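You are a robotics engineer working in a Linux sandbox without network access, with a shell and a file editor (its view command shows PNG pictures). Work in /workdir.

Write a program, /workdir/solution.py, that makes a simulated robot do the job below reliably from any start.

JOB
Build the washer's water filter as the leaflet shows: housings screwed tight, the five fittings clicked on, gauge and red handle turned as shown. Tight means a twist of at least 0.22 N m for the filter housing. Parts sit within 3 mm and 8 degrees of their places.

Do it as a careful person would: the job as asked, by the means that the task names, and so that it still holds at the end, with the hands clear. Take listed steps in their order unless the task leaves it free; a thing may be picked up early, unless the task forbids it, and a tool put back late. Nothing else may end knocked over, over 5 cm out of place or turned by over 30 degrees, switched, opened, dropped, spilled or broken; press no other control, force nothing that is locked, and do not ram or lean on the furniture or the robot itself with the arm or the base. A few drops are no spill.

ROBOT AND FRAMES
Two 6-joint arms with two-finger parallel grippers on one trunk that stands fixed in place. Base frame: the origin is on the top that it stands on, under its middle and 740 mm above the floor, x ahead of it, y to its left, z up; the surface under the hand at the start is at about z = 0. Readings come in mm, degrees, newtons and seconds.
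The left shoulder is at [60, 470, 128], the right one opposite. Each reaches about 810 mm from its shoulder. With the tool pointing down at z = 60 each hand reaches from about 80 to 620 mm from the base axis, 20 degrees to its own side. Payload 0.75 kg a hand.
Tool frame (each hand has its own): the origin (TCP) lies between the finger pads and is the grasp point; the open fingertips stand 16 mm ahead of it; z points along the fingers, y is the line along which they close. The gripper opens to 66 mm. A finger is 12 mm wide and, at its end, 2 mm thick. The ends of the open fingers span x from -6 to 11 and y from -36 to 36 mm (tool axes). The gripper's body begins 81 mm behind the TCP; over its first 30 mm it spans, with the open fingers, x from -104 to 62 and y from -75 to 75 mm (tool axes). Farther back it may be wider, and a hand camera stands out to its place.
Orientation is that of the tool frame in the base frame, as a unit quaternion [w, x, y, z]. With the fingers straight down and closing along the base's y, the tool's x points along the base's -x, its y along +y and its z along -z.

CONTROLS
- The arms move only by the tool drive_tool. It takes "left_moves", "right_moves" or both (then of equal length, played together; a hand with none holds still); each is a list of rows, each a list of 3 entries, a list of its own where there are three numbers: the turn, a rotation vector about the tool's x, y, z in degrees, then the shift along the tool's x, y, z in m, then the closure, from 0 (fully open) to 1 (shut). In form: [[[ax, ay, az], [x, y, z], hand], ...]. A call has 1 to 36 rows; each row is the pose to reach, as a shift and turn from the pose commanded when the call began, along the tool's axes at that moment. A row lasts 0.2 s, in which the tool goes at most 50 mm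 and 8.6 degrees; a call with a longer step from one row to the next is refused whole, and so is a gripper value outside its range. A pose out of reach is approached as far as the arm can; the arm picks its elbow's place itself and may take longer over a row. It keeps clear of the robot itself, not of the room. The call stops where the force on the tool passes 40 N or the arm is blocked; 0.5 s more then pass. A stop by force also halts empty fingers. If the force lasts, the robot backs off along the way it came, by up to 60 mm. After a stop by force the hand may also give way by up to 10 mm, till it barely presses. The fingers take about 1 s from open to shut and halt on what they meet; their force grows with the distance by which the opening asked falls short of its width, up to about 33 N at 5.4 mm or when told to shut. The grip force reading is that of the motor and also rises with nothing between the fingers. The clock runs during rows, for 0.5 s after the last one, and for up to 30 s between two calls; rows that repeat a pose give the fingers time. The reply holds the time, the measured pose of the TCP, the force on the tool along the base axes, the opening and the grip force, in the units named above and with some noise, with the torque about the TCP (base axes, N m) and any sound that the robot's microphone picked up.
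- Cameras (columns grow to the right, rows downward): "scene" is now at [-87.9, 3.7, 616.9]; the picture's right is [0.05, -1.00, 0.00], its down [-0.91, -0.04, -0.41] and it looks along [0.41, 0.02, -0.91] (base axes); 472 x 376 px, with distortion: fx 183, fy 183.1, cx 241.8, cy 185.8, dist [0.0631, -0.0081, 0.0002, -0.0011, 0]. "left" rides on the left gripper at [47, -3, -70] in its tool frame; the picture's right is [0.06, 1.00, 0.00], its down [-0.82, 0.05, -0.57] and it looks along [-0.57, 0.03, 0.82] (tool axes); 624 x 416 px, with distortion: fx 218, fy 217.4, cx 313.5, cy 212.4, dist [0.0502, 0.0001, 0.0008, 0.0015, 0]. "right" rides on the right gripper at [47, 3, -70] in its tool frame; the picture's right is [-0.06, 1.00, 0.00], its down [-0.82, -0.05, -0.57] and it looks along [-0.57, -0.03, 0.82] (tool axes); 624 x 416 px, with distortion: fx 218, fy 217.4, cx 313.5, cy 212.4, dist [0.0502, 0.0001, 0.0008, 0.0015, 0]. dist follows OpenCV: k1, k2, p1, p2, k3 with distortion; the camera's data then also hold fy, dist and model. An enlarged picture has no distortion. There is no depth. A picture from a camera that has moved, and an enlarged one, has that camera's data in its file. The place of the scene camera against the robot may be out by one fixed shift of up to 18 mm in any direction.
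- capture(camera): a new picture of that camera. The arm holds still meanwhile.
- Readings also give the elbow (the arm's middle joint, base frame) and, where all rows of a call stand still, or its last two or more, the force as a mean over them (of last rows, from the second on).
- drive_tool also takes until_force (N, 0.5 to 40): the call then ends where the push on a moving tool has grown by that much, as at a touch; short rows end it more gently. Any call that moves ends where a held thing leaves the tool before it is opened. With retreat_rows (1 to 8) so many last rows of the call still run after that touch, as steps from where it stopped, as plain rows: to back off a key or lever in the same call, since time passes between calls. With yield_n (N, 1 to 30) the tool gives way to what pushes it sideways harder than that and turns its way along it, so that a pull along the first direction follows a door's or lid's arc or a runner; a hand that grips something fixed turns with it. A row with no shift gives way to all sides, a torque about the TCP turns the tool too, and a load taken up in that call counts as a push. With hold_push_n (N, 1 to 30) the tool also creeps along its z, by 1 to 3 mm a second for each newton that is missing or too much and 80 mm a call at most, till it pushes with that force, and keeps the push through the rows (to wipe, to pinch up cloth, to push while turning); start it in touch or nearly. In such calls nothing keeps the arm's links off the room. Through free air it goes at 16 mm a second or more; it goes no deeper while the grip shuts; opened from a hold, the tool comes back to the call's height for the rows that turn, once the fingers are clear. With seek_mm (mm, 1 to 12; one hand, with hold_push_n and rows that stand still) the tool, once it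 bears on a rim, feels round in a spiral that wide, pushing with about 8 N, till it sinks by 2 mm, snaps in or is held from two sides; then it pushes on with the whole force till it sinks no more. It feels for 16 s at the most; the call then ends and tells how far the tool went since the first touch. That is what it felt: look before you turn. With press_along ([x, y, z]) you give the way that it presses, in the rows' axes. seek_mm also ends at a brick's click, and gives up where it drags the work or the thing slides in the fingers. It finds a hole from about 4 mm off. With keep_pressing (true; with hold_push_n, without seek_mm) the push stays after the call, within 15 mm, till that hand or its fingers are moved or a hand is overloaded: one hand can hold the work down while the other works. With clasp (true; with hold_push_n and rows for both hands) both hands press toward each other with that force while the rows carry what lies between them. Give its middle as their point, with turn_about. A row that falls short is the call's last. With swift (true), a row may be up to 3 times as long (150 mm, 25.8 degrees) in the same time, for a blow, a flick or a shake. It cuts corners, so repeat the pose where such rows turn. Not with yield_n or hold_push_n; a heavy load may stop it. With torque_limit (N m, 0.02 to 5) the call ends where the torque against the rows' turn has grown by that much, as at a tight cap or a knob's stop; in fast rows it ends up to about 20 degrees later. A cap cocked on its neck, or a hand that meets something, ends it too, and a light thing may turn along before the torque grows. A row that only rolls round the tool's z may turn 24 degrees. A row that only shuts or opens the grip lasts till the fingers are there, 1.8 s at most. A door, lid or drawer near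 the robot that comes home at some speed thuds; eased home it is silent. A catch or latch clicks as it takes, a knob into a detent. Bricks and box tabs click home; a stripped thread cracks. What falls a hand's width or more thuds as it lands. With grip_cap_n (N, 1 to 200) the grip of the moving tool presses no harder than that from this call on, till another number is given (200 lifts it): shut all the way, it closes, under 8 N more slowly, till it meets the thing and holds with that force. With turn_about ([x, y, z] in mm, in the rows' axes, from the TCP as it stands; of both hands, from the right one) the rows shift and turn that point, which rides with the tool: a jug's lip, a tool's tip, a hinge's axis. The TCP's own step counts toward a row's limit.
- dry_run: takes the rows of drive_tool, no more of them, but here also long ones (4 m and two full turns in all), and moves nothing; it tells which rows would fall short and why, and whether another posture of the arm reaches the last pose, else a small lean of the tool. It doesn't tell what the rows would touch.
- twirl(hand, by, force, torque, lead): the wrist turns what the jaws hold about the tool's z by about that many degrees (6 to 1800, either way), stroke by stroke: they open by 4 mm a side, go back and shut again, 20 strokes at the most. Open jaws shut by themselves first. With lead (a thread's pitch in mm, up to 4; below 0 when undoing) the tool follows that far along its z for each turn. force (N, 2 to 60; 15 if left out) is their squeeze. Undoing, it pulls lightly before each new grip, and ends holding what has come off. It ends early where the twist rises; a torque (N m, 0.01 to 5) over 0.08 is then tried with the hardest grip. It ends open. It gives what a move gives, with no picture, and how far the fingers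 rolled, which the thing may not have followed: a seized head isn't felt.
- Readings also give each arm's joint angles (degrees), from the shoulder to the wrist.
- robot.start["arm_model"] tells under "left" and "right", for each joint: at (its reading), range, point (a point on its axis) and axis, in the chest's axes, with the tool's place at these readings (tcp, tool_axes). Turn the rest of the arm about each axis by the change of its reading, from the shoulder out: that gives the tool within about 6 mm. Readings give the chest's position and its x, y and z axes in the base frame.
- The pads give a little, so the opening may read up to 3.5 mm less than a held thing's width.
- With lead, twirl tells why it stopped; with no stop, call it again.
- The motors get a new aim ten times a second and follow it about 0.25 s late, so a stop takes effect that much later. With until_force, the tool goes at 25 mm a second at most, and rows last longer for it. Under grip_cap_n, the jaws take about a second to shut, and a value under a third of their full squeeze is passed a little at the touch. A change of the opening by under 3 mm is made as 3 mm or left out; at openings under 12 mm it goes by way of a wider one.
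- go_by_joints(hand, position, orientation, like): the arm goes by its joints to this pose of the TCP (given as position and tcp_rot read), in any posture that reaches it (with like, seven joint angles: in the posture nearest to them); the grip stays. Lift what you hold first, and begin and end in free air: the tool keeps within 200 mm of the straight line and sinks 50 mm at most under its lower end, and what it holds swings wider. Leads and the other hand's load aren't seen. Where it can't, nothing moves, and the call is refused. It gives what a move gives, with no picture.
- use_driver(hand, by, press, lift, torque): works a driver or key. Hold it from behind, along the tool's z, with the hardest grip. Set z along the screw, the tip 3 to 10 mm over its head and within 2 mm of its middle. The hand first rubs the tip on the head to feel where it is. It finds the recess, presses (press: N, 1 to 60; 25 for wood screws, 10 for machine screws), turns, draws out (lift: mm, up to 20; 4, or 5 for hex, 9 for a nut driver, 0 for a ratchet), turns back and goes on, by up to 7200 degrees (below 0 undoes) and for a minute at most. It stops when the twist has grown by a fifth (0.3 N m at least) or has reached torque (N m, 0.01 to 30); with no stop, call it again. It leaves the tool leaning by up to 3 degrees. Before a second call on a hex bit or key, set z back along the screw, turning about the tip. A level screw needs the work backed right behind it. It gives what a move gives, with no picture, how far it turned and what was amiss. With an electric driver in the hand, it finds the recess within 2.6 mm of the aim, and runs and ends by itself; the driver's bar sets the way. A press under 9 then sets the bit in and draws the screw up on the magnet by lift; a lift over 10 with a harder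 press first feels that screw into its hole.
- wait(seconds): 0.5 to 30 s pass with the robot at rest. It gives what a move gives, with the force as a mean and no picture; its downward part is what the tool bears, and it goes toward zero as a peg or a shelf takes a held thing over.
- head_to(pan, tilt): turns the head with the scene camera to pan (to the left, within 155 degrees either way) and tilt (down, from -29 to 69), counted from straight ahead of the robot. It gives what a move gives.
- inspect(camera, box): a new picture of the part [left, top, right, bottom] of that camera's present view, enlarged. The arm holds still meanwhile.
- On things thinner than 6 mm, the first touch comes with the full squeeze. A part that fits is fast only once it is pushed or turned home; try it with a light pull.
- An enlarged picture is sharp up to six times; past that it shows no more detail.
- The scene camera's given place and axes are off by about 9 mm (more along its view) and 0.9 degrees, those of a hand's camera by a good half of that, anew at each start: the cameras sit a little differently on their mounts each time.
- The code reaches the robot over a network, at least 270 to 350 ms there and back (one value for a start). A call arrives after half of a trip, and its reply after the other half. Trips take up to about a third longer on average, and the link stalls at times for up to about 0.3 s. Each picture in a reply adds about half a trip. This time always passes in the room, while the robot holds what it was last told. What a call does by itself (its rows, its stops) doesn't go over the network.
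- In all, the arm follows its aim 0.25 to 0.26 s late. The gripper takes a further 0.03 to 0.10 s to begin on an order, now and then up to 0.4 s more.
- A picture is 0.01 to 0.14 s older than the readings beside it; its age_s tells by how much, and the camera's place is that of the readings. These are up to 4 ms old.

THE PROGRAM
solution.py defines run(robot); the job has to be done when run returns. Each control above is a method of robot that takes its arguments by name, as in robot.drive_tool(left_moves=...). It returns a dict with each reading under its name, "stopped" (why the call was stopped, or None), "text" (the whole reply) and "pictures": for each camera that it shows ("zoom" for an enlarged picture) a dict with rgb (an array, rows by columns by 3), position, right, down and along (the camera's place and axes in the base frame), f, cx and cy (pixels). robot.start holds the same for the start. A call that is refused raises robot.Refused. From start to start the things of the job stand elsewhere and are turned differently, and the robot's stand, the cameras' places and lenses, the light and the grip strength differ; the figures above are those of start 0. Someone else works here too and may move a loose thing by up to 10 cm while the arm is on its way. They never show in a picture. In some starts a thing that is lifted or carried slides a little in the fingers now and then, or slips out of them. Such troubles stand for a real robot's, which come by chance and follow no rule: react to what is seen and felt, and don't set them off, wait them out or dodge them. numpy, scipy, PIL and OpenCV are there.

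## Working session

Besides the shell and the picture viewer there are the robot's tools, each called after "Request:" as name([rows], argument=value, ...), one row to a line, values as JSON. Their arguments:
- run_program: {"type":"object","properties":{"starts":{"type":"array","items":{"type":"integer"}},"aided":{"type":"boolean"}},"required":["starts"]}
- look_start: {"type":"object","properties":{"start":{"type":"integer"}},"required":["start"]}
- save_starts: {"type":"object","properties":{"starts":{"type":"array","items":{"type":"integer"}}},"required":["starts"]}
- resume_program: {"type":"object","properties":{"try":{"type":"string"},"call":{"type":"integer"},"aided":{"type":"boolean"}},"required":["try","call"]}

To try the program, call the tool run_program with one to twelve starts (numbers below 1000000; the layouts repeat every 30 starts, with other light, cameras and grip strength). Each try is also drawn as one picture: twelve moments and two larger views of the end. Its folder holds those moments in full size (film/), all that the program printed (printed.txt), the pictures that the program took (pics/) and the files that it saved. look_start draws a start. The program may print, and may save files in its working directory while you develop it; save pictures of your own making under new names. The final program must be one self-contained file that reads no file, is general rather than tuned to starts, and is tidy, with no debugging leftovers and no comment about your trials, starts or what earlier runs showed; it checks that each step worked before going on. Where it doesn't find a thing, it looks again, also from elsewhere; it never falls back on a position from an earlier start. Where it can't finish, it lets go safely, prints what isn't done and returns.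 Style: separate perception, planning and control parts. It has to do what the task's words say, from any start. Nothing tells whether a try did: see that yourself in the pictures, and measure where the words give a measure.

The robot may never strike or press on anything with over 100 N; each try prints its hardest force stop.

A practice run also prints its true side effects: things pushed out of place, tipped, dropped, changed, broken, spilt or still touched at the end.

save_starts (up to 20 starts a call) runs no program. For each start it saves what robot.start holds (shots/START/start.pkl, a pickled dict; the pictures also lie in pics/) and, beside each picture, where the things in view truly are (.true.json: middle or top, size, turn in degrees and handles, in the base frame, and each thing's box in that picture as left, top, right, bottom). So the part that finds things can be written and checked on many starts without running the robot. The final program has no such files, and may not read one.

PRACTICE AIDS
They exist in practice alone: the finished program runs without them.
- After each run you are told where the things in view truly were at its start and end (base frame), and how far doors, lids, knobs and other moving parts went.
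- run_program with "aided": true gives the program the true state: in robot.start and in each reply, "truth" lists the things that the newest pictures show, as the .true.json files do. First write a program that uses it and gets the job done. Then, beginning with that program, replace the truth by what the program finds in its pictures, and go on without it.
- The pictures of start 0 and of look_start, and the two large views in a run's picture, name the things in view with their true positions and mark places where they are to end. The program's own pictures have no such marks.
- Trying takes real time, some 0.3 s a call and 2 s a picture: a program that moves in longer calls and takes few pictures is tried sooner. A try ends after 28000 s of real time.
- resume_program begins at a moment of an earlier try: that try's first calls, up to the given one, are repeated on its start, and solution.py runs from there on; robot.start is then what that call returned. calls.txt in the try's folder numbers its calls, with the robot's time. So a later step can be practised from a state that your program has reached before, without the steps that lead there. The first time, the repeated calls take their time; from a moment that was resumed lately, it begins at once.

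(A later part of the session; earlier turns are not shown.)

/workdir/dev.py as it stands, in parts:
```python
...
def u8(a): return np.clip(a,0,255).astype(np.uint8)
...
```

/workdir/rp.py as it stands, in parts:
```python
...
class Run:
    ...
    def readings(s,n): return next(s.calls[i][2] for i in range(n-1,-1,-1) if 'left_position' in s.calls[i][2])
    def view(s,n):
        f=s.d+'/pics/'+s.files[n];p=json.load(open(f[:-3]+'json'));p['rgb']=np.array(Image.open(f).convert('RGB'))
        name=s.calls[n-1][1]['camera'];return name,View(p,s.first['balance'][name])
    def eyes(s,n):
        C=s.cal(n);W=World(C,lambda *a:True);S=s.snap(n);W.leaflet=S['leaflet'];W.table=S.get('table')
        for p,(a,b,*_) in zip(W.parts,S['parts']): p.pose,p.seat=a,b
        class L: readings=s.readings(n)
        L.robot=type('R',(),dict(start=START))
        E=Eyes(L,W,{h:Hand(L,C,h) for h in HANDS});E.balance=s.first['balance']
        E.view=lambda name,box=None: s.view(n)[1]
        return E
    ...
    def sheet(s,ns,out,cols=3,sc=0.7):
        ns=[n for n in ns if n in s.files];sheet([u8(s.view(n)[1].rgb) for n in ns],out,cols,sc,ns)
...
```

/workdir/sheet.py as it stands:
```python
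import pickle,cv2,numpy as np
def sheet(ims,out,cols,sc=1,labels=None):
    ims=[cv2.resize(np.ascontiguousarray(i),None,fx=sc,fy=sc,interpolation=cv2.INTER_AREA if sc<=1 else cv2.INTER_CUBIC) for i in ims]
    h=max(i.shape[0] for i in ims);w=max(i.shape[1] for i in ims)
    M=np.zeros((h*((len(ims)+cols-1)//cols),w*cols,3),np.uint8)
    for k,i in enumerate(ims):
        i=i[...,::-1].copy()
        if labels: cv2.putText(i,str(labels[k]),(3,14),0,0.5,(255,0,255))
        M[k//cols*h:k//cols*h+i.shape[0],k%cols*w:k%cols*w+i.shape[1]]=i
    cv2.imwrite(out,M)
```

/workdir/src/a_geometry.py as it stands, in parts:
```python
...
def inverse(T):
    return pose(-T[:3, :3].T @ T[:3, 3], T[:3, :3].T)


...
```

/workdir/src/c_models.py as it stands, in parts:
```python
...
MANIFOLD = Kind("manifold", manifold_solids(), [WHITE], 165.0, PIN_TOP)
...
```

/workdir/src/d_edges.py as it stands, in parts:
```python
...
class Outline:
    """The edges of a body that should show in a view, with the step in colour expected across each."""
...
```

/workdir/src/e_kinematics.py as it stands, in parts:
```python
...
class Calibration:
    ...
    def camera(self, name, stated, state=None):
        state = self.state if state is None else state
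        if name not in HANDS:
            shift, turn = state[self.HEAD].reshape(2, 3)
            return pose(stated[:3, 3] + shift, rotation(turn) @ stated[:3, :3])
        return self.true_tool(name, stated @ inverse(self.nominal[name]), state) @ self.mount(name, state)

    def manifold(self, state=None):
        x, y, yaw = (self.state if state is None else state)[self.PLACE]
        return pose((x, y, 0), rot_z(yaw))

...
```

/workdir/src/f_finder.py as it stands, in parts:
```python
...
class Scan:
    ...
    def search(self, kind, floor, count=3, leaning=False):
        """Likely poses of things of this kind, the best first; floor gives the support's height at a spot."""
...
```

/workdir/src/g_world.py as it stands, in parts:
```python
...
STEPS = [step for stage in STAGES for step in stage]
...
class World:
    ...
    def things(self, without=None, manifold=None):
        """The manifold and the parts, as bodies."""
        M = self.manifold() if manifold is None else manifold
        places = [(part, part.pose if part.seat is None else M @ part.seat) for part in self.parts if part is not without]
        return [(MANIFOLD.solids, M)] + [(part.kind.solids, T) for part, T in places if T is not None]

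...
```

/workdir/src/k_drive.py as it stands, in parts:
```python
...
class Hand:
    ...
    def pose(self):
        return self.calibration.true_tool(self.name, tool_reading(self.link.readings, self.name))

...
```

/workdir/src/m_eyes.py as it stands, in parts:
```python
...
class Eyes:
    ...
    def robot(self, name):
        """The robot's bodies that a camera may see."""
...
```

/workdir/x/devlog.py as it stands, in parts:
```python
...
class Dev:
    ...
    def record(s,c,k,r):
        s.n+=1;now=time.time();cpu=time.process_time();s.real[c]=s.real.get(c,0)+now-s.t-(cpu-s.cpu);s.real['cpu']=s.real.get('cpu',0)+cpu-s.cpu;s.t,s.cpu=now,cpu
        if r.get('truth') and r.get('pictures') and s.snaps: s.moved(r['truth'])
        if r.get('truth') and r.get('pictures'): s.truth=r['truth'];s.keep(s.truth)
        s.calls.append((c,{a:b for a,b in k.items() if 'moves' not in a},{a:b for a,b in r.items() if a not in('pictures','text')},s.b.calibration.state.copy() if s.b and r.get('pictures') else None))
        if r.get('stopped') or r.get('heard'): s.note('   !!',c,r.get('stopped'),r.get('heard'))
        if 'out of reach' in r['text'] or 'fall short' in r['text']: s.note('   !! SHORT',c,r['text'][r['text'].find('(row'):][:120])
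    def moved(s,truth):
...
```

```bash
cd /workdir && sed -i "s/if 'out of reach' in r\['text'\] or 'fall short' in r\['text'\]: s.note/if c!='dry_run' and 'out of reach' in r['text']: s.note/" x/devlog.py && sed -i 's/grep -v -E "settle/grep -v -E "SHORT dry_run|settle/' lg && ./lg 020_start2 1040 1160 turned
```

```text
1060     manifold right 0.96 59 px 6 [ 0.07  0.22 -0.33  0.01  0.06 -0.05]
1060     seated 0.61 119 [ 0.05 -0.36  0.43  0.1   0.18  0.  ] TRUE xy [ 0.3 -0.8] z [43.0, 136.0] yaw 48 tilt 0 mani [263.0, -59.0] -83.0
1060 == housing (88.0, 28.0) attempt 0
1060  move housing left lean 65 cost 8.8 -> 0
1064     part [(4455, 0.68, 0.75), (3987, 0.62, 0.4)] [-0.69 -0.29  0.46 -0.4  -0.33 -0.  ] err [-4.7  1.5  0.5] tilt 90/89
1067     part [(3999, 0.66, 0.74)] [-0.24  0.67  0.05  0.41  0.03  0.  ] err [-4.8  1.3  0.8] tilt 90/90
1070   gripped F [0.5, 2.6, 7.6] Tz -0.09 w 52.1 31.2
1072     held 0.77 192 [ 0.17  0.15 -0.7  -0.01 -0.01 -0.  ] g [73.99 -0.2  40.03]
1072   put down at [ 420. -120.    0.] 0
1076     held 0.54 135 [ 0.12 -1.48  0.34 -0.44 -0.   -0.04] g [73.08  0.28 41.16]
1078     lowered 0.5 [-1.54 -0.25  1.38] F [3.8, -3.1, 3.6] Tz -0.34 w 52.1 31.0
1079     lowered -1.5 [-1.54 -0.57  0.9 ] F [2.1, -1.8, 4.5] Tz -0.35 w 52.1 30.6
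1083     part [(899, 0.36, 0.83), (609, 0.27, 0.2)] [ 0.49  1.38 -0.12 -0.23 -0.44  0.01] err [-4.   3.5 -0.1] tilt 0/0
1083  move housing right lean 0 cost 3.6 -> None
1088     part [(3351, 0.75, 0.78), (1873, 0.41, 0.48)] [-0.47 -0.44  0.73  0.31  0.16  0.44] err [-4.4  2.8  0.6] tilt 0/0
1091     part [(3690, 0.74, 0.82)] [0.05 0.48 0.6  0.07 0.05 0.1 ] err [-4.3  3.3  1.2] tilt 0/0
1094   gripped F [-4.4, -3.4, 3.7] Tz 0.0 w 52.9 30.5
1096     held 0.81 180 [-0.04  0.32  0.69  0.11 -0.11  0.  ] g [ 2.28  0.52 81.66]
1098     manifold right 1.0 37 px 2 [0.04 0.07 0.41 0.01 0.06 0.1 ]
1098     held 0.66 142 [-0.04 -0.06  0.05 -0.06  0.03 -0.  ] g [ 2.35  0.51 81.62]
1098     miss [-0.24 -0.08  5.05 -0.19  0.09 -0.33]
1102     manifold right 0.96 46 px 2 [-0.13  0.16  0.1   0.03  0.16 -0.14]
1102     held 0.66 140 [-0.01  0.1  -0.01  0.07 -0.    0.  ] g [ 2.28  0.59 81.63]
1102     miss [-0.8  -1.15  5.93 -0.31  0.14 -0.05]
1107     push 0.0 height 55.5 off [0.92 0.29] F [0.9, 1.0, 3.9] Tz -0.02 w 52.9 30.9
1108     push 0.0 height 51.5 off [-0.25  0.17] F [2.0, 2.1, 11.2] Tz -0.01 w 52.9 31.0
1109     push 0.0 height 51.5 off [-0.15  0.16] F [0.9, 0.4, 12.8] Tz 0.0 w 52.9 31.1
1110     push 4.0 height 51.4 off [-0.23  0.15] F [2.9, 3.6, 19.0] Tz -0.1 w 52.9 30.9
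1114     manifold right 0.96 42 px 5 [-0.1   0.28  0.03  0.04  0.19 -0.05]
1114     seated 0.73 133 [-0.32 -0.03  7.72 -0.38 -0.11 -0.01] TRUE xy [ 0.  -0.5] z [51.0, 143.0] yaw 177 tilt 0 mani [263.0, -59.0] -83.0
1117     manifold right 0.5 32 px 3 [-0.52  0.54  1.15 -0.08  0.22  0.14]
1117     manifold right 0.5 32 px 37 [-0.52  0.48  1.16 -0.18  0.18  0.15]
1117   manifold search []
1117 TROUBLE the manifold is not where it was
1130     manifold scene 0.73 94 px 42 [-0.03 -0.68  0.1   0.12  0.21  0.27]
1130 == housing (88.0, 28.0) attempt 1
1133     manifold right 0.97 36 px 7 [-0.32  0.99 -0.26  0.03  0.13 -0.2 ]
1133     seated 0.66 125 [-0.3   0.35  8.04 -0.14 -0.14 -0.  ] TRUE xy [ 0.  -0.5] z [51.0, 143.0] yaw 177 tilt 0 mani [263.0, -59.0] -83.0
1136     manifold right 0.5 32 px 3 [-0.81  0.65  1.09 -0.09  0.24  0.07]
1136     manifold right 0.54 35 px 37 [-0.77  0.52  1.06 -0.26  0.2   0.07]
1136   manifold search []
1136 TROUBLE the manifold is not where it was
1149     manifold scene 0.73 86 px 41 [-0.04 -0.31  0.08  0.15  0.2   0.18]
1149 == housing (88.0, 28.0) attempt 2
1152     manifold right 0.97 35 px 6 [-0.62  0.6   0.07  0.03  0.19 -0.2 ]
1152     seated 0.7 130 [-0.35  0.35  7.91 -0.18 -0.06 -0.  ] TRUE xy [ 0.  -0.5] z [51.0, 143.0] yaw 177 tilt 0 mani [263.0, -59.0] -83.0
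1155     manifold right 0.51 33 px 3 [-1.03  1.02  1.61 -0.12  0.26  0.07]
1155     manifold right 0.52 33 px 37 [-1.03  0.94  1.62 -0.26  0.21  0.08]
1155   manifold search []
1155 TROUBLE the manifold is not where it was
```

```bash
cd /workdir && cat dev.py | head -60; cat > t6.py <<'E'
from rp import *
ims=[]
for run,n in (('020_start2',1117),('020_start6',1728),('020_start7',1271)):
    R=Run(run);E=R.eyes(n);name,V=R.view(n);W=E.world
    # seats as they are after the mount
    for p in W.parts:
        if p.seat is None: p.pose=None;p.seat=pose((*[a for k,a in STEPS][W.parts.index(p)],p.kind.home))
    back=inverse(E.camera(name,V));others=[(s,back@T) for s,T in W.things()[1:]+E.robot(name)]
    O=Outline(V,MANIFOLD.solids,back@W.manifold(),others)
    off,lk=O.search(2)
    im=cv2.resize(u8(V.rgb),None,fx=1.5,fy=1.5)
    for p,l in zip(O.pixels,lk): cv2.circle(im,tuple((p*1.5+0.25).astype(int)),2,(0,255,0) if l>0.5 else (255,0,255),-1)
    ims.append(im)
sheet(ims,'v/a.png',2,1)
E
python3 t6.py
```

```text
import contextlib, functools, itertools, math, pickle, glob, json, time, sys
from dataclasses import dataclass, field, replace
import numpy as np, cv2
from scipy.spatial import ConvexHull
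from scipy.spatial.transform import Rotation
from scipy.spatial.distance import cdist
from scipy.optimize import least_squares
from sheet import sheet
np.set_printoptions(suppress=True,precision=2,linewidth=200)
PIXEL_ORIGIN=0.5
exec(open("/workdir/x/devlog.py").read())
for f in sorted(glob.glob('/workdir/src/[a-y]_*.py')): exec(compile(open(f).read(),f,'exec'))
def draw(view,solids,T,others=(),im=None,sc=1,col=None):
    im=cv2.resize(u8(view.rgb),None,fx=sc,fy=sc,interpolation=cv2.INTER_CUBIC) if im is None else im
    o=Outline(view,solids,T,others)
    if len(o):
        off,l=o.search(2.0)
        for p,a,b in zip(o.pixels,off,l):
            cv2.circle(im,tuple(int(v) for v in np.round((p+0.5)*sc-0.5)),0 if sc<2 else 1,col or ((0,255,0) if b>0.5 and abs(a)<1.2 else (255,0,255)),-1)
    return im
def tread(r,h):
    q=r[h+'_tcp_rot'];return pose(r[h+'_position'],Rotation.from_quat([q[1],q[2],q[3],q[0]]).as_matrix())
KIND={'filter manifold':MANIFOLD,'sealing collar':COLLAR,'filter housing':HOUSING,'valve handle':HANDLE,'bleed cap':CAP,'pressure gauge':GAUGE,'inlet coupling':INLET,'outlet coupling':OUTLET,
 'sediment cartridge':SEDIMENT,'carbon cartridge':CARBON,'resin cartridge':RESIN,'filter leaflet':LEAFLET}
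def u8(a): return np.clip(a,0,255).astype(np.uint8)
def truth_pose(t):
    c=np.array(t['centre'],float);n=t['name']
    if t['tilt']<45: return pose([c[0],c[1],t['foot_top_z'][0]],rot_z(t['yaw']))
    if n=='valve handle': R=rot_z(t['yaw'])@np.array([[1,0,0],[0,0,-1],[0,1,0]]);return pose(c-15*R[:,2],R)
    R=rot_z(t['yaw']+(180 if n=='filter housing' else 0))@rot_y(90);c[2]=27 if n=='filter housing' else 12.5
    return pose(c-t['size'][2]/2*R[:,2],R)
S16=[1,2,3,4,5,8,10,11,12,16,18,19]
def load16(n): return pickle.load(open(f'/workdir/runs/016_start{n}/data.pkl','rb'))
```

View /workdir/v/a.png

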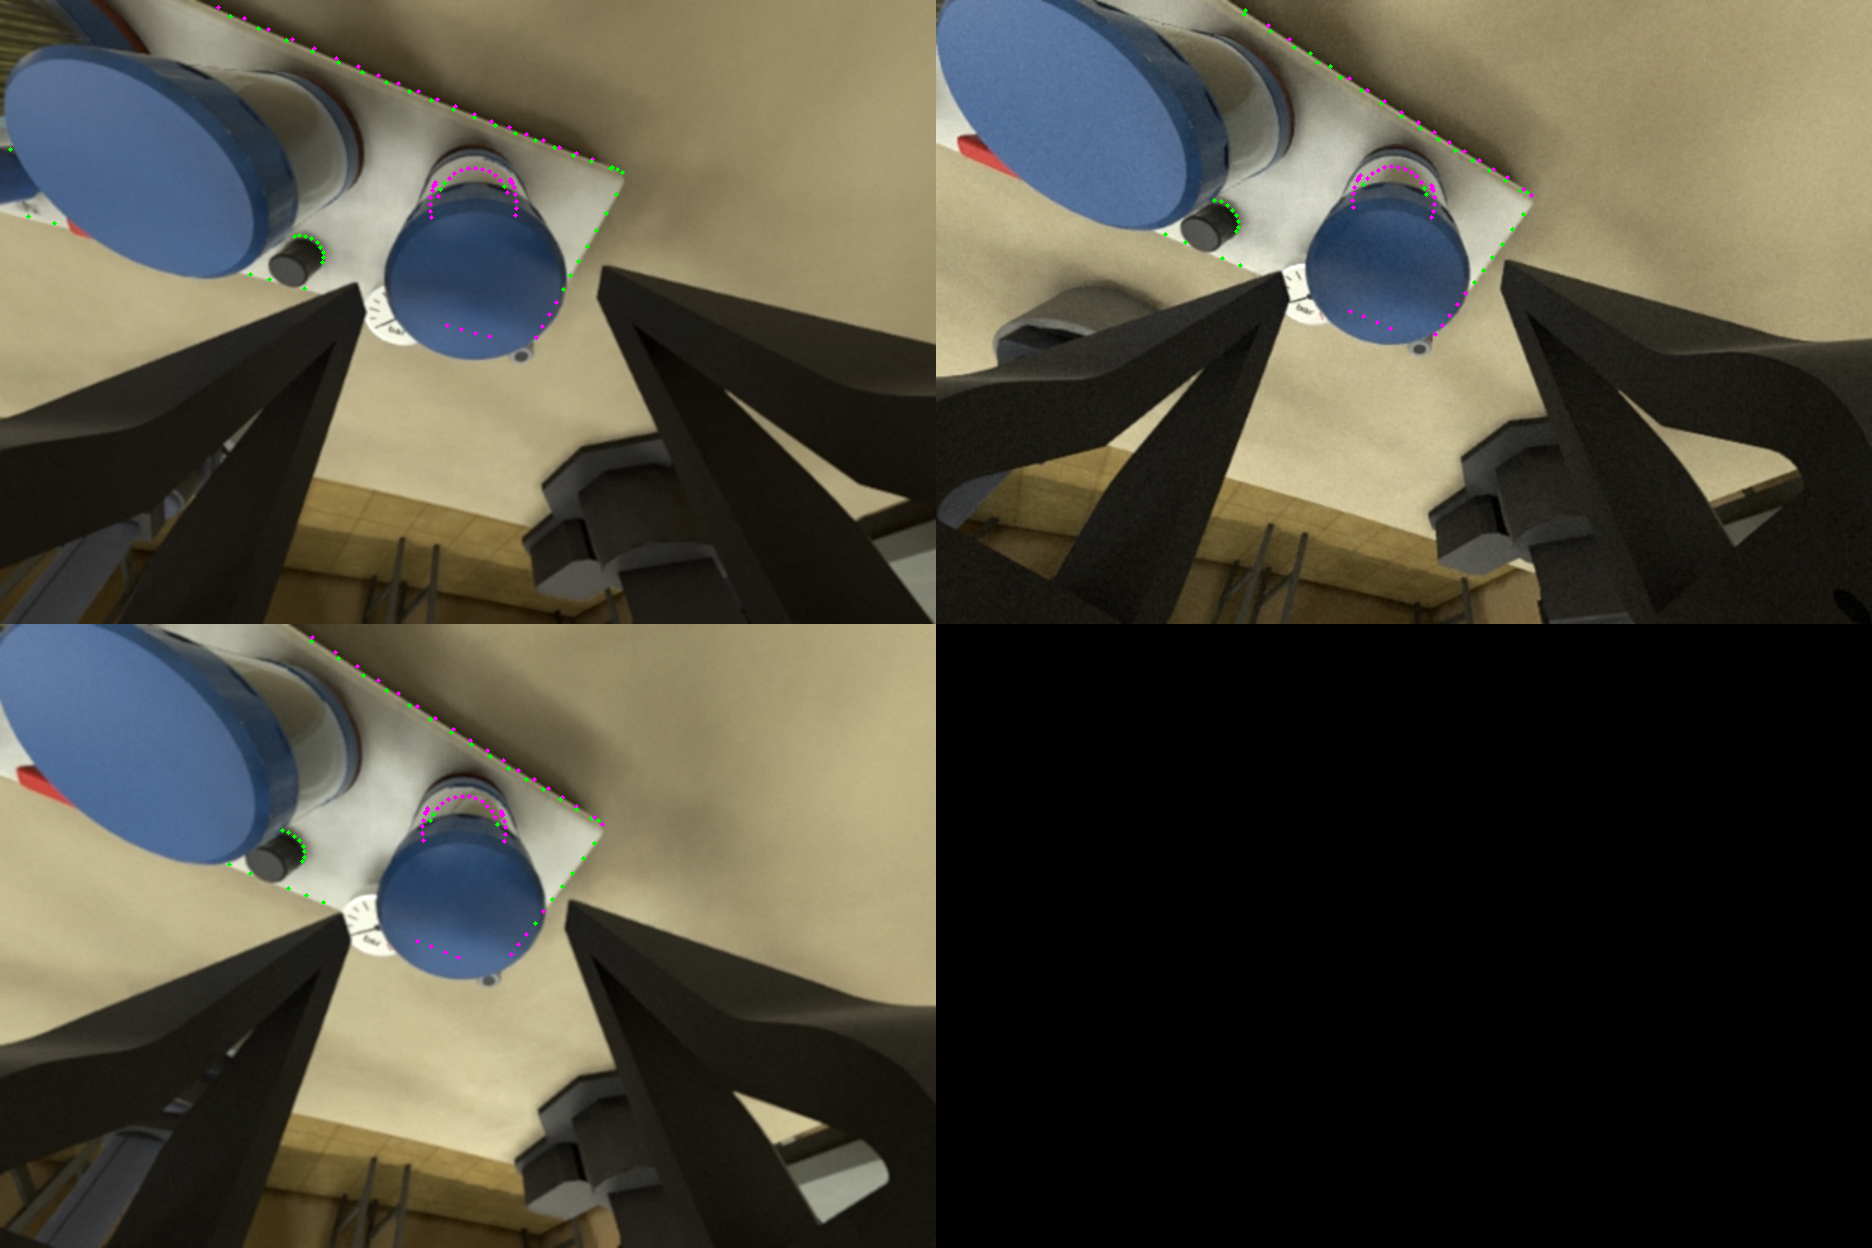

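```bash
cd /workdir && cat src/b_solids.py; ./lg 020_start8 540 750 "push|lowered" | cut -c1-140 | head -120
```

```text
# ======================================================================================
# Solids: the pieces from which the models of the parts and of the fingers are made
# ======================================================================================


class Tube:
    """A cylinder along z, hollow if it has a bore. Colours: its side, its ends and its bore."""

    def __init__(self, radius, z0, z1, side, end=None, bore=0.0, inner=None, at=(0.0, 0.0), weight=1.0):
        self.radius, self.bore, self.z0, self.z1, self.weight = radius, bore, z0, z1, weight
        self.at = np.array([at[0], at[1], 0.0])
        self.colours = np.array([side, end or side, inner or side], float)
        self.corners = self.at + list(itertools.product((-radius, radius), (-radius, radius), (z0, z1)))
        self.middle, self.extent = self.corners.mean(0), math.hypot(radius, (z1 - z0) / 2)

    def hit(self, eye, rays):
        """Distance along each unit ray to the surface (inf for a miss), and the colour there."""
        o = eye - self.at
        a = np.maximum(rays[:, 0] ** 2 + rays[:, 1] ** 2, 1e-12)
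        b = rays[:, 0] * o[0] + rays[:, 1] * o[1]
        c = o[0] ** 2 + o[1] ** 2
        t = np.full((3, len(rays)), np.inf)
        for row, radius, sign in ((0, self.radius, -1), (2, self.bore, 1)):
            if radius:
                root = b * b - a * (c - radius ** 2)
                s = (-b + sign * np.sqrt(np.maximum(root, 0))) / a
                z = o[2] + s * rays[:, 2]
                t[row] = np.where((root > 0) & (s > 0) & (z >= self.z0) & (z <= self.z1), s, np.inf)
        if not self.z0 <= o[2] <= self.z1:
            s = (np.clip(o[2], self.z0, self.z1) - o[2]) / (rays[:, 2] + 1e-12)
            r2 = a * s * s + 2 * b * s + c
            t[1] = np.where((s > 0) & (r2 <= self.radius ** 2) & (r2 >= self.bore ** 2), s, np.inf)
        return t.min(0), self.colours[t.argmin(0)]

    def outline(self, eye, spacing):
        """Points and tangents on the rims and on the two lines where the side turns away from the eye."""
        points, tangents = [], []
        for radius in filter(None, (self.radius, self.bore)):
            a = np.linspace(0, 2 * np.pi, max(12, round(2 * np.pi * radius / spacing)), endpoint=False)
            for z in (self.z0, self.z1):
                points.append(np.stack([radius * np.cos(a), radius * np.sin(a), 0 * a + z], 1))
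                tangents.append(np.stack([-np.sin(a), np.cos(a), 0 * a], 1))
        o = eye - self.at
        spread = math.acos(min(1.0, self.radius / max(math.hypot(o[0], o[1]), 1e-9)))
        z = np.linspace(self.z0, self.z1, max(1, round((self.z1 - self.z0) / spacing)) + 2)[1:-1]
        for a in math.atan2(o[1], o[0]) + np.array([-spread, spread]):
            r = self.radius + 1e-3
            points.append(np.stack([0 * z + r * math.cos(a), 0 * z + r * math.sin(a), z], 1))
            tangents.append(np.tile(UP, (len(z), 1)))
        return np.concatenate(points) + self.at, np.concatenate(tangents)

    def distance(self, points):
        p = points - self.at
        radial = np.hypot(p[..., 0], p[..., 1]) - self.radius
        axial = np.abs(p[..., 2] - (self.z0 + self.z1) / 2) - (self.z1 - self.z0) / 2
        return np.hypot(np.maximum(radial, 0), np.maximum(axial, 0)) + np.minimum(np.maximum(radial, axial), 0)


class Prism:
    """A convex solid between two outlines that have equally many corners."""

    def __init__(self, first, second, side, end=None, weight=1.0):
        first, second = np.asarray(first, float), np.asarray(second, float)
        self.weight = weight
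        self.edges = [(a, b) for ring in (first, second) for a, b in zip(ring, np.roll(ring, 1, 0))]
        self.edges += list(zip(first, second))
        self.corners = np.concatenate([first, second])
        self.middle = self.corners.mean(0)
        self.extent = np.linalg.norm(self.corners - self.middle, axis=1).max()
        self.planes = np.unique(ConvexHull(self.corners).equations.round(9), axis=0)
        self.colours = np.where(np.abs(self.planes[:, 2:3]) > 0.9, end or side, side).astype(float)

    def hit(self, eye, rays):
        rate = rays @ self.planes[:, :3].T
        t = -(self.planes[:, :3] @ eye + self.planes[:, 3]) / np.where(rate == 0, 1e-12, rate)
        entries = np.where(rate < 0, t, -np.inf)
        enter, leave = entries.max(1), np.where(rate >= 0, t, np.inf).min(1)
        return np.where((enter < leave) & (enter > 0), enter, np.inf), self.colours[entries.argmax(1)]

    def outline(self, eye, spacing):
        points, tangents = [], []
        for a, b in self.edges:
            share = np.linspace(0, 1, max(1, round(np.linalg.norm(b - a) / spacing)) + 2)[1:-1]
            points.append(a + share[:, None] * (b - a))
            tangents.append(np.tile(unit(b - a), (len(share), 1)))
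        return np.concatenate(points), np.concatenate(tangents)

    def distance(self, points):
        return (points @ self.planes[:, :3].T + self.planes[:, 3]).max(-1)


def box(xs, ys, zs, side=(0, 0, 0), end=None, weight=1.0):
    corners = [(xs[0], ys[0]), (xs[1], ys[0]), (xs[1], ys[1]), (xs[0], ys[1])]
    return Prism(*[[(x, y, z) for x, y in corners] for z in zs], side, end, weight)


def cast(bodies, eye, rays):
    """Distance and colour of the nearest surface along each ray; a body is (solids, pose)."""
    depth, colour = np.full(len(rays), np.inf), np.tile(np.array(TABLE, float), (len(rays), 1))
    for solids, T in bodies:
        local_eye = apply(inverse(T), eye)
        for solid in solids:
            towards = solid.middle - local_eye
            tangent = towards @ towards - solid.extent ** 2
            near = np.flatnonzero(rays @ (T[:3, :3] @ towards) > (math.sqrt(tangent) if tangent > 0 else -np.inf))
            if len(near):
                t, c = solid.hit(local_eye, rays[near] @ T[:3, :3])
                nearer = t < depth[near]
                depth[near[nearer]], colour[near[nearer]] = t[nearer], c[nearer]
    return depth, colour


def skin(solids, spacing):
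    """Points along the edges of solids."""
    corners = [solid.corners for solid in solids if isinstance(solid, Prism)]
    return np.concatenate([solid.outline(np.array([1e3, 0, 0]), spacing)[0] for solid in solids] + corners)
 542     manifold left 0.81 94 px 7 [ 0.13  0.85 -0.3   0.29 -0.02  0.15]
 542     seated 0.84 95 [-0.82 -0.2   1.18  1.64  0.02  0.  ] TRUE xy [ 0. -1.] z [34.0, 43.0] yaw 46 tilt 0 mani [276.0, -76.0] -90.0
 542 == collar (0.0, 28.0) attempt 0
 542  move collar left lean 0 cost 7.6 -> None
 544     part [(667, 0.76, 0.64)] [-3.61  0.67  1.48  0.08 -0.    0.03] err [-1.9  0.9  0.9] tilt 0/0
 547     part [(663, 0.78, 0.74)] [-0.29  0.18  0.23 -0.01 -0.13 -0.09] err [-2.2  1.1  1.1] tilt 0/0
 550   gripped F [-0.7, -1.1, 6.8] Tz 0.05 w 3.0 33.3
 552     held 0.79 174 [ 0.17  1.88  0.11  0.41 -1.21  0.27] g [ 3.58 25.6  19.43]
 555     manifold left 0.79 256 px 5 [ 1.67  1.43 -0.23  0.2   0.25 -0.05]
 555     held 0.79 179 [-0.16 -0.2  -0.26  0.23  0.21 -0.03] g [ 3.43 25.39 19.69]
 555     miss [-0.58 -2.28 21.77  0.1  -0.24 -0.1 ]
 557     manifold left 0.71 229 px 3 [ 0.45  0.7  -0.11  0.18  0.23 -0.09]
 557     held 0.71 157 [-0.03 -0.01 -0.08  0.01 -0.4   0.01] g [ 3.43 25.36 19.77]
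 557     miss [-0.46  0.12 -0.77 -0.02  0.02  0.08]
 563     collar height 55.3 off [1.53 1.13] F [2.7, -8.1, -0.5] Tz -0.01 w 3.0 33.2
 567     manifold left 0.82 282 px 7 [0.39 0.37 0.23 0.13 0.04 0.02]
 567     seated 0.46 78 [ 0.17  0.37 14.25 -2.82 -1.03  0.01] TRUE xy [-1.  3.] z [35.0, 69.0] yaw -58 tilt 22 mani [276.0, -76.0] -90.0
 567 TROUBLE a pose is out of reach
 568    !! SHORT drive_tool (row 2: the arm is stretched; short by 11.0 mm and 0.0 degrees)
 580     manifold scene 0.81 311 px 14 [-0.15 -0.67 -0.16  0.01 -0.02 -0.21]
 580 == collar (0.0, 28.0) attempt 1
 583     manifold right 0.8 235 px 8 [-1.02 -0.11 -0.45  0.09 -0.02 -0.03]
 583     seated 0.36 65 [ 0.17  1.04 11.29 -6.44  0.14  0.04] TRUE xy [-1.  3.] z [35.0, 69.0] yaw -58 tilt 22 mani [276.0, -76.0] -90.0
 583 TROUBLE the collar is not on its seat
 588    MOVED sealing collar [307.0, -75.0, 52.0] tilt 22 by 89
 596     manifold scene 0.84 299 px 12 [ 0.43 -0.06 -0.1   0.02 -0.06 -0.05]
 596 == collar (0.0, 28.0) attempt 2
 596  move collar left lean 0 cost 7.9 -> None
 598     part [(649, 0.68, 0.68)] [-2.64  2.39  1.06 -0.1  -0.   -0.11] err [-4.5  4.7  1. ] tilt 0/0
 601     part [(617, 0.69, 0.67)] [-0.19 -0.25  0.01  0.12 -0.01  0.13] err [-4.7  4.5  1. ] tilt 0/0
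 604   gripped F [0.2, -1.0, 4.5] Tz -0.01 w 3.1 33.1
 606     held 0.91 199 [-0.34  1.06 -0.17 -0.42  0.13 -0.09] g [  3.76 -24.1   19.49]
 609     manifold left 0.81 122 px 8 [ 0.09 -1.27 -0.1   0.15  0.24  0.03]
 609     held 0.67 143 [ 0.05 -0.05  0.03 -0.03  0.47  0.02] g [  3.7  -24.14  19.45]
 609     miss [ 0.49 -1.78 22.63 -0.65  0.78 -0.06]
 611     manifold left 0.69 85 px 4 [-0.22 -0.08 -0.04  0.27  0.33 -0.04]
 611     held 0.63 138 [-0.24 -0.43  2.12 -3.72  1.25 -0.05] g [  3.81 -24.59  17.32]
 611     miss [-0.64  1.91  2.61 -3.57  1.19  0.26]
 611 TROUBLE a pose is out of reach
 612    !! SHORT drive_tool (row 5: the arm is stretched; short by 7.0 mm and 0.0 degrees)
 613   put down at [120.  90.   0.] 0
 616     held 0.89 201 [-0.04  0.01 -0.16 -0.04  0.72  0.04] g [  3.85 -24.61  17.48]
 623     part [(629, 0.68, 0.67)] [-0.28  1.12  0.94  0.11  0.07 -0.  ] err [-1.1 -1.5  0.3] tilt 0/0
 626    MOVED filter housing [238.0, 240.0, 27.0] tilt 90 by 60
 634     manifold scene 0.83 291 px 12 [-0.2   0.73 -0.03  0.06  0.    0.03]
 634 == collar (88.0, 28.0) attempt 0
 634  move collar right lean 0 cost 6.1 -> None
 637     part [(740, 0.79, 0.57)] [ 0.75  1.35  1.32  0.01 -0.09  0.  ] err [0.2 0.4 0.9] tilt 0/0
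 640     part [(687, 0.78, 0.63)] [-0.06 -0.08 -0.26 -0.01 -0.11  0.  ] err [0.2 0.3 0.7] tilt 0/0
 646   gripped F [0.4, 4.9, 7.5] Tz 0.01 w 3.3 33.0
 648     held 0.76 160 [-0.48 -0.81 -0.02  0.01 -0.55 -0.12] g [  3.88 -24.53  19.94]
 650     manifold right 0.84 111 px 8 [-0.49  0.85 -0.02  0.12  0.03 -0.15]
 650     held 0.83 181 [-0.05 -0.03  0.11 -0.19  0.14  0.  ] g [  3.91 -24.47  19.83]
 650     miss [-0.95 -2.87 18.36 -0.27  0.21  0.46]
 652     manifold right 0.8 106 px 3 [-0.01  0.21 -0.13  0.14  0.06 -0.06]
 652     held 0.87 190 [-0.01 -0.01  0.01 -0.05  0.1   0.  ] g [  3.92 -24.46  19.82]
 652     miss [ 1.   -1.07  5.02  0.08  0.16 -0.04]
 656     collar height 53.1 off [-0.57  0.61] F [0.5, 2.0, 4.3] Tz 0.02 w 3.3 32.9
 660     manifold right 0.88 150 px 7 [-0.02  0.2  -0.11  0.02  0.01 -0.04]
 660     seated 0.78 100 [ 0.2  -0.31  1.08  0.15  0.77  0.  ] TRUE xy [0. 1.] z [34.0, 43.0] yaw -61 tilt 0 mani [276.0, -76.0] -90.0
 660 == collar (0.0, 28.0) attempt 0
 662     found collar 0 [309. -74.  40.] 308 0.51 0.64 err [  2.1   0.7 -12. ] tilt 22/0
 663     manifold right 0.87 229 px 2 [ 0.52  0.72 -0.7   0.08 -0.09  0.02]
 663     seated 0.64 57 [-0.29  1.12  9.31 -5.32  0.27 -0.  ] TRUE xy [-1.  3.] z [35.0, 69.0] yaw -59 tilt 22 mani [276.0, -76.0] -90.0
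 678     manifold right 0.74 231 px 7 [-0.27 -0.12 -0.62  0.05  0.03  0.13]
 678     seated 0.28 45 [-0.07  0.38  8.16 -2.51  0.17  0.  ] TRUE xy [-1.  3.] z [35.0, 69.0] yaw -59 tilt 23 mani [276.0, -76.0] -90.0
 678 TROUBLE the collar is not on its seat
 691     manifold scene 0.82 311 px 12 [ 0.43 -0.35 -0.06  0.   -0.03 -0.02]
 691 == collar (0.0, 28.0) attempt 1
 694     found collar 0 [309. -75.  41.] 312 0.5 0.67 err [  2.2   0.4 -10.9] tilt 23/0
 695     manifold right 0.85 218 px 5 [ 0.24  0.68 -0.59  0.04 -0.04 -0.08]
 695     seated 0.66 64 [-0.31  1.42 11.33 -5.   -0.05 -0.03] TRUE xy [-1.  3.] z [35.0, 69.0] yaw -59 tilt 23 mani [276.0, -76.0] -90.0
 710     manifold right 0.74 225 px 8 [-0.4  -0.1  -0.43 -0.04  0.07  0.12]
 710     seated 0.31 62 [ 0.08  0.97 11.29 -5.94  0.06  0.01] TRUE xy [-1.  3.] z [35.0, 69.0] yaw -60 tilt 23 mani [276.0, -76.0] -90.0
 710 TROUBLE the collar is not on its seat
 723     manifold scene 0.82 314 px 12 [ 0.41 -0.39 -0.09  0.   -0.02 -0.07]
 723 == collar (0.0, 28.0) attempt 2
 726     found collar 0 [310. -75.  40.] 326 0.55 0.61 err [  2.5   0.4 -12. ] tilt 23/0
 727     manifold right 0.85 210 px 4 [ 0.09  0.67 -0.71  0.03 -0.05 -0.06]
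 727     seated 0.65 64 [-0.26  1.45 11.43 -5.15 -0.1  -0.03] TRUE xy [-1.  3.] z [35.0, 69.0] yaw -60 tilt 23 mani [276.0, -76.0] -90.0
 744     manifold right 0.17 60 px 8 [-3.71  4.05  0.82  0.1   0.17 -0.28]
 744     manifold right 0.15 55 px 59 [1.25 7.61 0.16 0.   0.01 0.14]
 744   manifold search []
 744 TROUBLE the collar is not on its seat
 749    MOVED sealing collar [317.0, -80.0, 52.0] tilt 27 by 84
```

```bash
cd /workdir && ./lg 020_start8 660 745 | grep -E "push|seated" | cut -c1-120 | head -50; cat > t6.py <<'E'
from rp import *
R=Run('020_start8')
R.sheet([557,567,583,663,678,744],'v/a.png',3,1.0)
for n in (557,563,566,567):
    r=R.readings(n);print(n,r['left_position'],r['left_joint angles'])
E
python3 t6.py
```

```text
 660     seated 0.78 100 [ 0.2  -0.31  1.08  0.15  0.77  0.  ] TRUE xy [0. 1.] z [34.0, 43.0] yaw -61 tilt 0 mani [276.0
 663     seated 0.64 57 [-0.29  1.12  9.31 -5.32  0.27 -0.  ] TRUE xy [-1.  3.] z [35.0, 69.0] yaw -59 tilt 22 mani [276
 668     push 0.0 height 50.5 off [-0.34  0.46] F [0.8, 1.5, 4.2] Tz -0.04 w 47.6 0.0
 669     push 0.0 height 48.4 off [-1.45  0.56] F [2.1, 3.8, 6.4] Tz -0.01 w 47.7 0.3
 670     push 0.0 height 46.7 off [-1.65  0.65] F [0.9, 3.5, 6.8] Tz 0.01 w 47.9 0.6
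 671     push 0.0 height 45.8 off [-1.45  0.75] F [-2.8, -2.1, 6.8] Tz 0.0 w 47.9 0.9
 672     push 4.0 height 44.8 off [-1.46  0.95] F [0.6, 3.5, 13.3] Tz -0.05 w 47.9 1.3
 673     push 8.0 height 44.2 off [-1.46  0.85] F [-1.9, 0.9, 14.8] Tz -0.09 w 47.9 0.5
 674     push 12.0 height 43.7 off [-1.46  0.66] F [0.7, 5.8, 23.2] Tz -0.1 w 47.9 0.7
 678     seated 0.28 45 [-0.07  0.38  8.16 -2.51  0.17  0.  ] TRUE xy [-1.  3.] z [35.0, 69.0] yaw -59 tilt 23 mani [276
 695     seated 0.66 64 [-0.31  1.42 11.33 -5.   -0.05 -0.03] TRUE xy [-1.  3.] z [35.0, 69.0] yaw -59 tilt 23 mani [276
 700     push 0.0 height 49.0 off [-1.53 -0.4 ] F [0.3, 0.7, 4.6] Tz -0.04 w 47.6 0.2
 701     push 0.0 height 46.7 off [-1.54  0.6 ] F [0.3, 2.9, 6.8] Tz 0.05 w 47.9 1.1
 702     push 0.0 height 44.9 off [-1.85  0.9 ] F [1.7, 2.3, 6.1] Tz 0.03 w 47.9 0.7
 703     push 0.0 height 44.5 off [-1.85  0.89] F [-4.6, -2.6, 7.9] Tz -0.08 w 47.7 0.4
 704     push 4.0 height 44.0 off [-1.95  0.79] F [-2.8, -0.7, 12.2] Tz -0.1 w 47.7 0.5
 705     push 8.0 height 43.8 off [-1.94  0.69] F [-4.1, -0.6, 15.5] Tz -0.1 w 47.7 0.1
 706     push 12.0 height 43.6 off [-1.95  0.69] F [-5.4, -2.8, 20.8] Tz -0.1 w 47.6 0.4
 710     seated 0.31 62 [ 0.08  0.97 11.29 -5.94  0.06  0.01] TRUE xy [-1.  3.] z [35.0, 69.0] yaw -60 tilt 23 mani [276
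 727     seated 0.65 64 [-0.26  1.45 11.43 -5.15 -0.1  -0.03] TRUE xy [-1.  3.] z [35.0, 69.0] yaw -60 tilt 23 mani [276
 734     push 0.0 height 47.8 off [-0.31  2.05] F [1.8, 2.5, 6.4] Tz 0.0 w 47.7 0.6
 735     push 0.0 height 44.4 off [-1.41  1.74] F [1.1, 2.6, 7.3] Tz 0.0 w 47.7 0.5
 736     push 0.0 height 43.4 off [-1.52  1.95] F [1.3, 4.0, 11.6] Tz -0.1 w 47.9 0.6
 737     push 4.0 height 41.8 off [-1.32  2.04] F [3.8, 10.6, 16.8] Tz -0.11 w 47.7 0.0
 738     push 4.0 height 41.6 off [-1.33  1.94] F [0.1, 4.9, 13.9] Tz -0.08 w 47.7 0.3
 739     push 8.0 height 41.5 off [-1.33  1.94] F [-1.9, 2.3, 17.2] Tz -0.09 w 47.6 0.4
 740     push 12.0 height 41.3 off [-1.33  1.84] F [1.2, 9.3, 22.4] Tz -0.11 w 47.6 0.1
557 [291.4, -61.8, 81.2] [67.4, 53.9, 0.0, 31.4, -2.8, 93.7, -98.7]
563 [292.9, -61.1, 77.6] [67.2, 53.9, 0.0, 32.2, -2.7, 93.0, -98.6]
566 [293.6, -60.3, 108.8] [67.2, 55.7, 0.0, 22.7, -2.9, 100.4, -98.8]
567 [293.6, -60.3, 108.8] [67.2, 55.7, 0.0, 22.7, -2.9, 100.4, -98.8]
```

View /workdir/v/a.png

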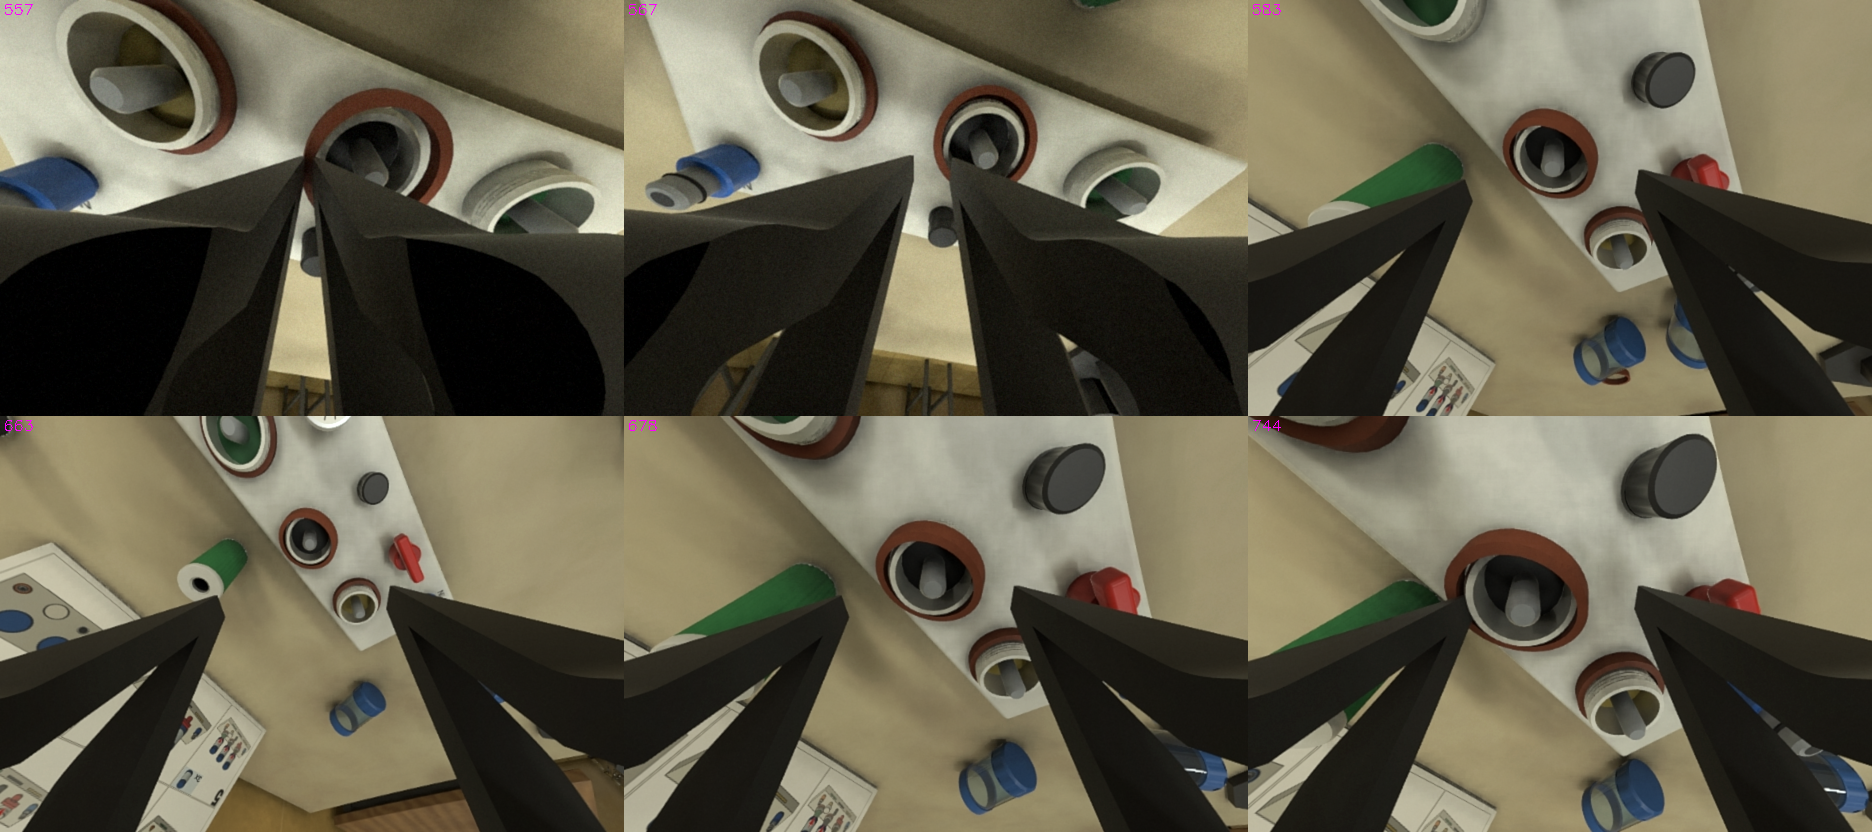

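```bash
cd /workdir && cat > t6.py <<'E'
import re,glob
from rp import *
for s in range(1,13):
    R=Run(f'020_start{s}')
    L=open(R.d+'/log.txt').read().split('\n')
    for i,l in enumerate(L):
        if 'collar height' in l:
            n=int(l.split()[0]);r=R.readings(n)
            h=[x for x in L[:i] if ' move collar' in x][-1].split()[3]
            st=[x for x in L[:i] if 'settle' in x][-1]
            nx=next((x for x in L[i:] if 'seated' in x),'')
            m=re.search(r'TRUE xy (\[.*?\]) z (\[.*?\]).*tilt (\d+)',nx)
            print(s,n,h[0],'elb %.0f'%r[h+'_joint angles'][3],re.search(r'height.*?Tz',l).group(0)[7:-3],'| settle',re.search(r'\[.*?\]',st).group(0),'|',m.group(2),m.group(3))
E
python3 t6.py
```

```text
1 812 l elb 90 52.3 off [0.46 0.35] F [1.0, -2.1, 5.1] | settle [ 0.17  0.39 -0.08] | [34.0, 43.0] 0
1 863 l elb 66 53.5 off [0.51 0.85] F [0.6, -2.1, 4.3] | settle [0.01 0.47 0.58] | [34.0, 43.0] 0
1 933 l elb 37 54.9 off [ 0.64 -0.01] F [4.9, -18.5, -0.4] | settle [ 0.05 -0.07 -0.07] | [39.0, 64.0] 14
2 458 r elb 53 53.9 off [0.85 0.25] F [1.6, 5.0, 12.7] | settle [0.54 0.4  0.79] | [34.0, 43.0] 0
2 485 l elb 47 53.3 off [-0.32 -0.81] F [2.1, -4.2, 4.5] | settle [-0.34 -0.39 -1.61] | [38.0, 59.0] 12
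2 637 r elb 100 52.9 off [-0.03  0.28] F [2.0, 1.2, 10.2] | settle [-0.26  0.22  1.32] | [34.0, 43.0] 0
3 802 l elb 115 52.8 off [-0.27 -0.47] F [0.5, -0.6, 11.9] | settle [-0.39  0.06 -0.25] | [34.0, 43.0] 0
3 826 l elb 96 53.2 off [0.43 0.23] F [0.1, -2.3, 5.6] | settle [ 0.83 -1.23  0.56] | [34.0, 43.0] 0
3 876 l elb 74 54.0 off [ 1.19 -0.58] F [0.8, -2.8, 5.1] | settle [0.4  0.55 0.01] | [34.0, 43.0] 0
4 1061 l elb 100 52.3 off [1.11 0.98] F [0.8, -1.2, 6.0] | settle [-0.11  0.51 -1.43] | [34.0, 43.0] 0
4 1085 r elb 83 53.2 off [0.69 0.37] F [0.2, 2.3, 4.9] | settle [0.33 0.48 0.41] | [34.0, 43.0] 0
4 1113 l elb 47 52.0 off [0.46 0.11] F [1.4, -14.1, 11.7] | settle [ 0.18 -0.31 -0.35] | [34.0, 43.0] 0
5 691 l elb 95 52.8 off [0.34 0.07] F [1.2, -0.9, 5.9] | settle [-0.25  0.37 -0.35] | [34.0, 43.0] 0
5 713 r elb 50 52.4 off [ 0.52 -0.67] F [0.6, 3.7, 3.4] | settle [ 0.02 -0.28  1.26] | [34.0, 43.0] 0
5 737 l elb 47 52.0 off [0.41 0.52] F [0.2, -1.6, 4.3] | settle [ 0.32  0.34 -0.97] | [34.0, 43.0] 0
6 768 l elb 86 53.0 off [-0.25  0.  ] F [0.1, -2.7, 4.8] | settle [-0.28  0.22  0.63] | [34.0, 43.0] 0
6 884 l elb 55 53.1 off [0.88 0.27] F [0.9, -4.8, 5.0] | settle [ 0.02  0.3  -0.39] | [34.0, 43.0] 0
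6 1118 r elb 106 52.7 off [-0.06  0.01] F [2.0, 1.2, 4.7] | settle [-0.07 -0.25  0.03] | [34.0, 43.0] 0
7 528 l elb 80 55.6 off [0.95 0.46] F [2.3, -5.9, 15.4] | settle [ 0.11  0.   -0.79] | [38.0, 60.0] 12
7 566 l elb 52 55.9 off [-0.35  0.53] F [5.4, -12.8, 15.2] | settle [-0.07 -0.12  0.75] | [34.0, 43.0] 0
7 696 r elb 96 53.3 off [-1.06 -0.44] F [2.6, 2.2, 13.8] | settle [-0.43 -0.37 -0.75] | [34.0, 43.0] 0
8 538 l elb 66 54.1 off [ 0.83 -0.09] F [1.0, -4.5, 4.3] | settle [ 0.44 -0.44  0.75] | [34.0, 43.0] 0
8 563 l elb 32 55.3 off [1.53 1.13] F [2.7, -8.1, -0.5] | settle [ 1.53  1.76 -4.41] | [35.0, 69.0] 22
8 656 r elb 102 53.1 off [-0.57  0.61] F [0.5, 2.0, 4.3] | settle [-0.34  0.41  0.8 ] | [34.0, 43.0] 0
9 792 l elb 69 55.8 off [-0.49 -0.13] F [2.7, -3.2, 10.0] | settle [-0.16  0.22 -0.77] | [53.0, 71.0] 9
9 1019 l elb 34 60.2 off [ 1.14 -0.78] F [10.4, -21.3, 3.5] | settle [-0.29  1.63  0.73] | [39.0, 64.0] 13
10 1020 l elb 52 53.7 off [ 0.94 -0.62] F [0.6, -6.5, 3.7] | settle [-0.26  1.71 -2.05] | [34.0, 43.0] 0
10 1068 l elb 86 52.4 off [ 0.68 -0.2 ] F [1.3, -5.2, 6.4] | settle [ 0.18  0.64 -0.04] | [34.0, 43.0] 0
10 1110 l elb 107 51.8 off [ 0.03 -0.12] F [0.2, -1.7, 16.8] | settle [-0.36 -0.32 -1.61] | [38.0, 58.0] 8
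11 690 l elb 88 53.6 off [0.2 0.3] F [0.4, -0.8, 5.7] | settle [ 0.29  0.49 -0.83] | [34.0, 43.0] 0
11 714 l elb 62 53.7 off [0.4  0.03] F [0.5, -2.6, 4.7] | settle [ 0.02  1.14 -2.52] | [34.0, 43.0] 0
11 787 r elb 92 53.2 off [ 0.17 -0.11] F [-0.8, 1.7, 6.9] | settle [ 0.02 -0.25  1.33] | [34.0, 43.0] 0
12 894 l elb 66 54.6 off [ 0.58 -0.67] F [2.0, -2.6, 3.8] | settle [ 0.   -0.45  0.75] | [34.0, 43.0] 0
12 914 l elb 39 54.4 off [0.81 0.19] F [11.7, -25.0, 3.2] | settle [0.31 0.49 1.15] | [38.0, 64.0] 13
12 1012 r elb 107 52.1 off [ 0.69 -0.39] F [1.4, 1.7, 4.4] | settle [ 0.12 -0.37 -0.03] | [34.0, 43.0] 0
```

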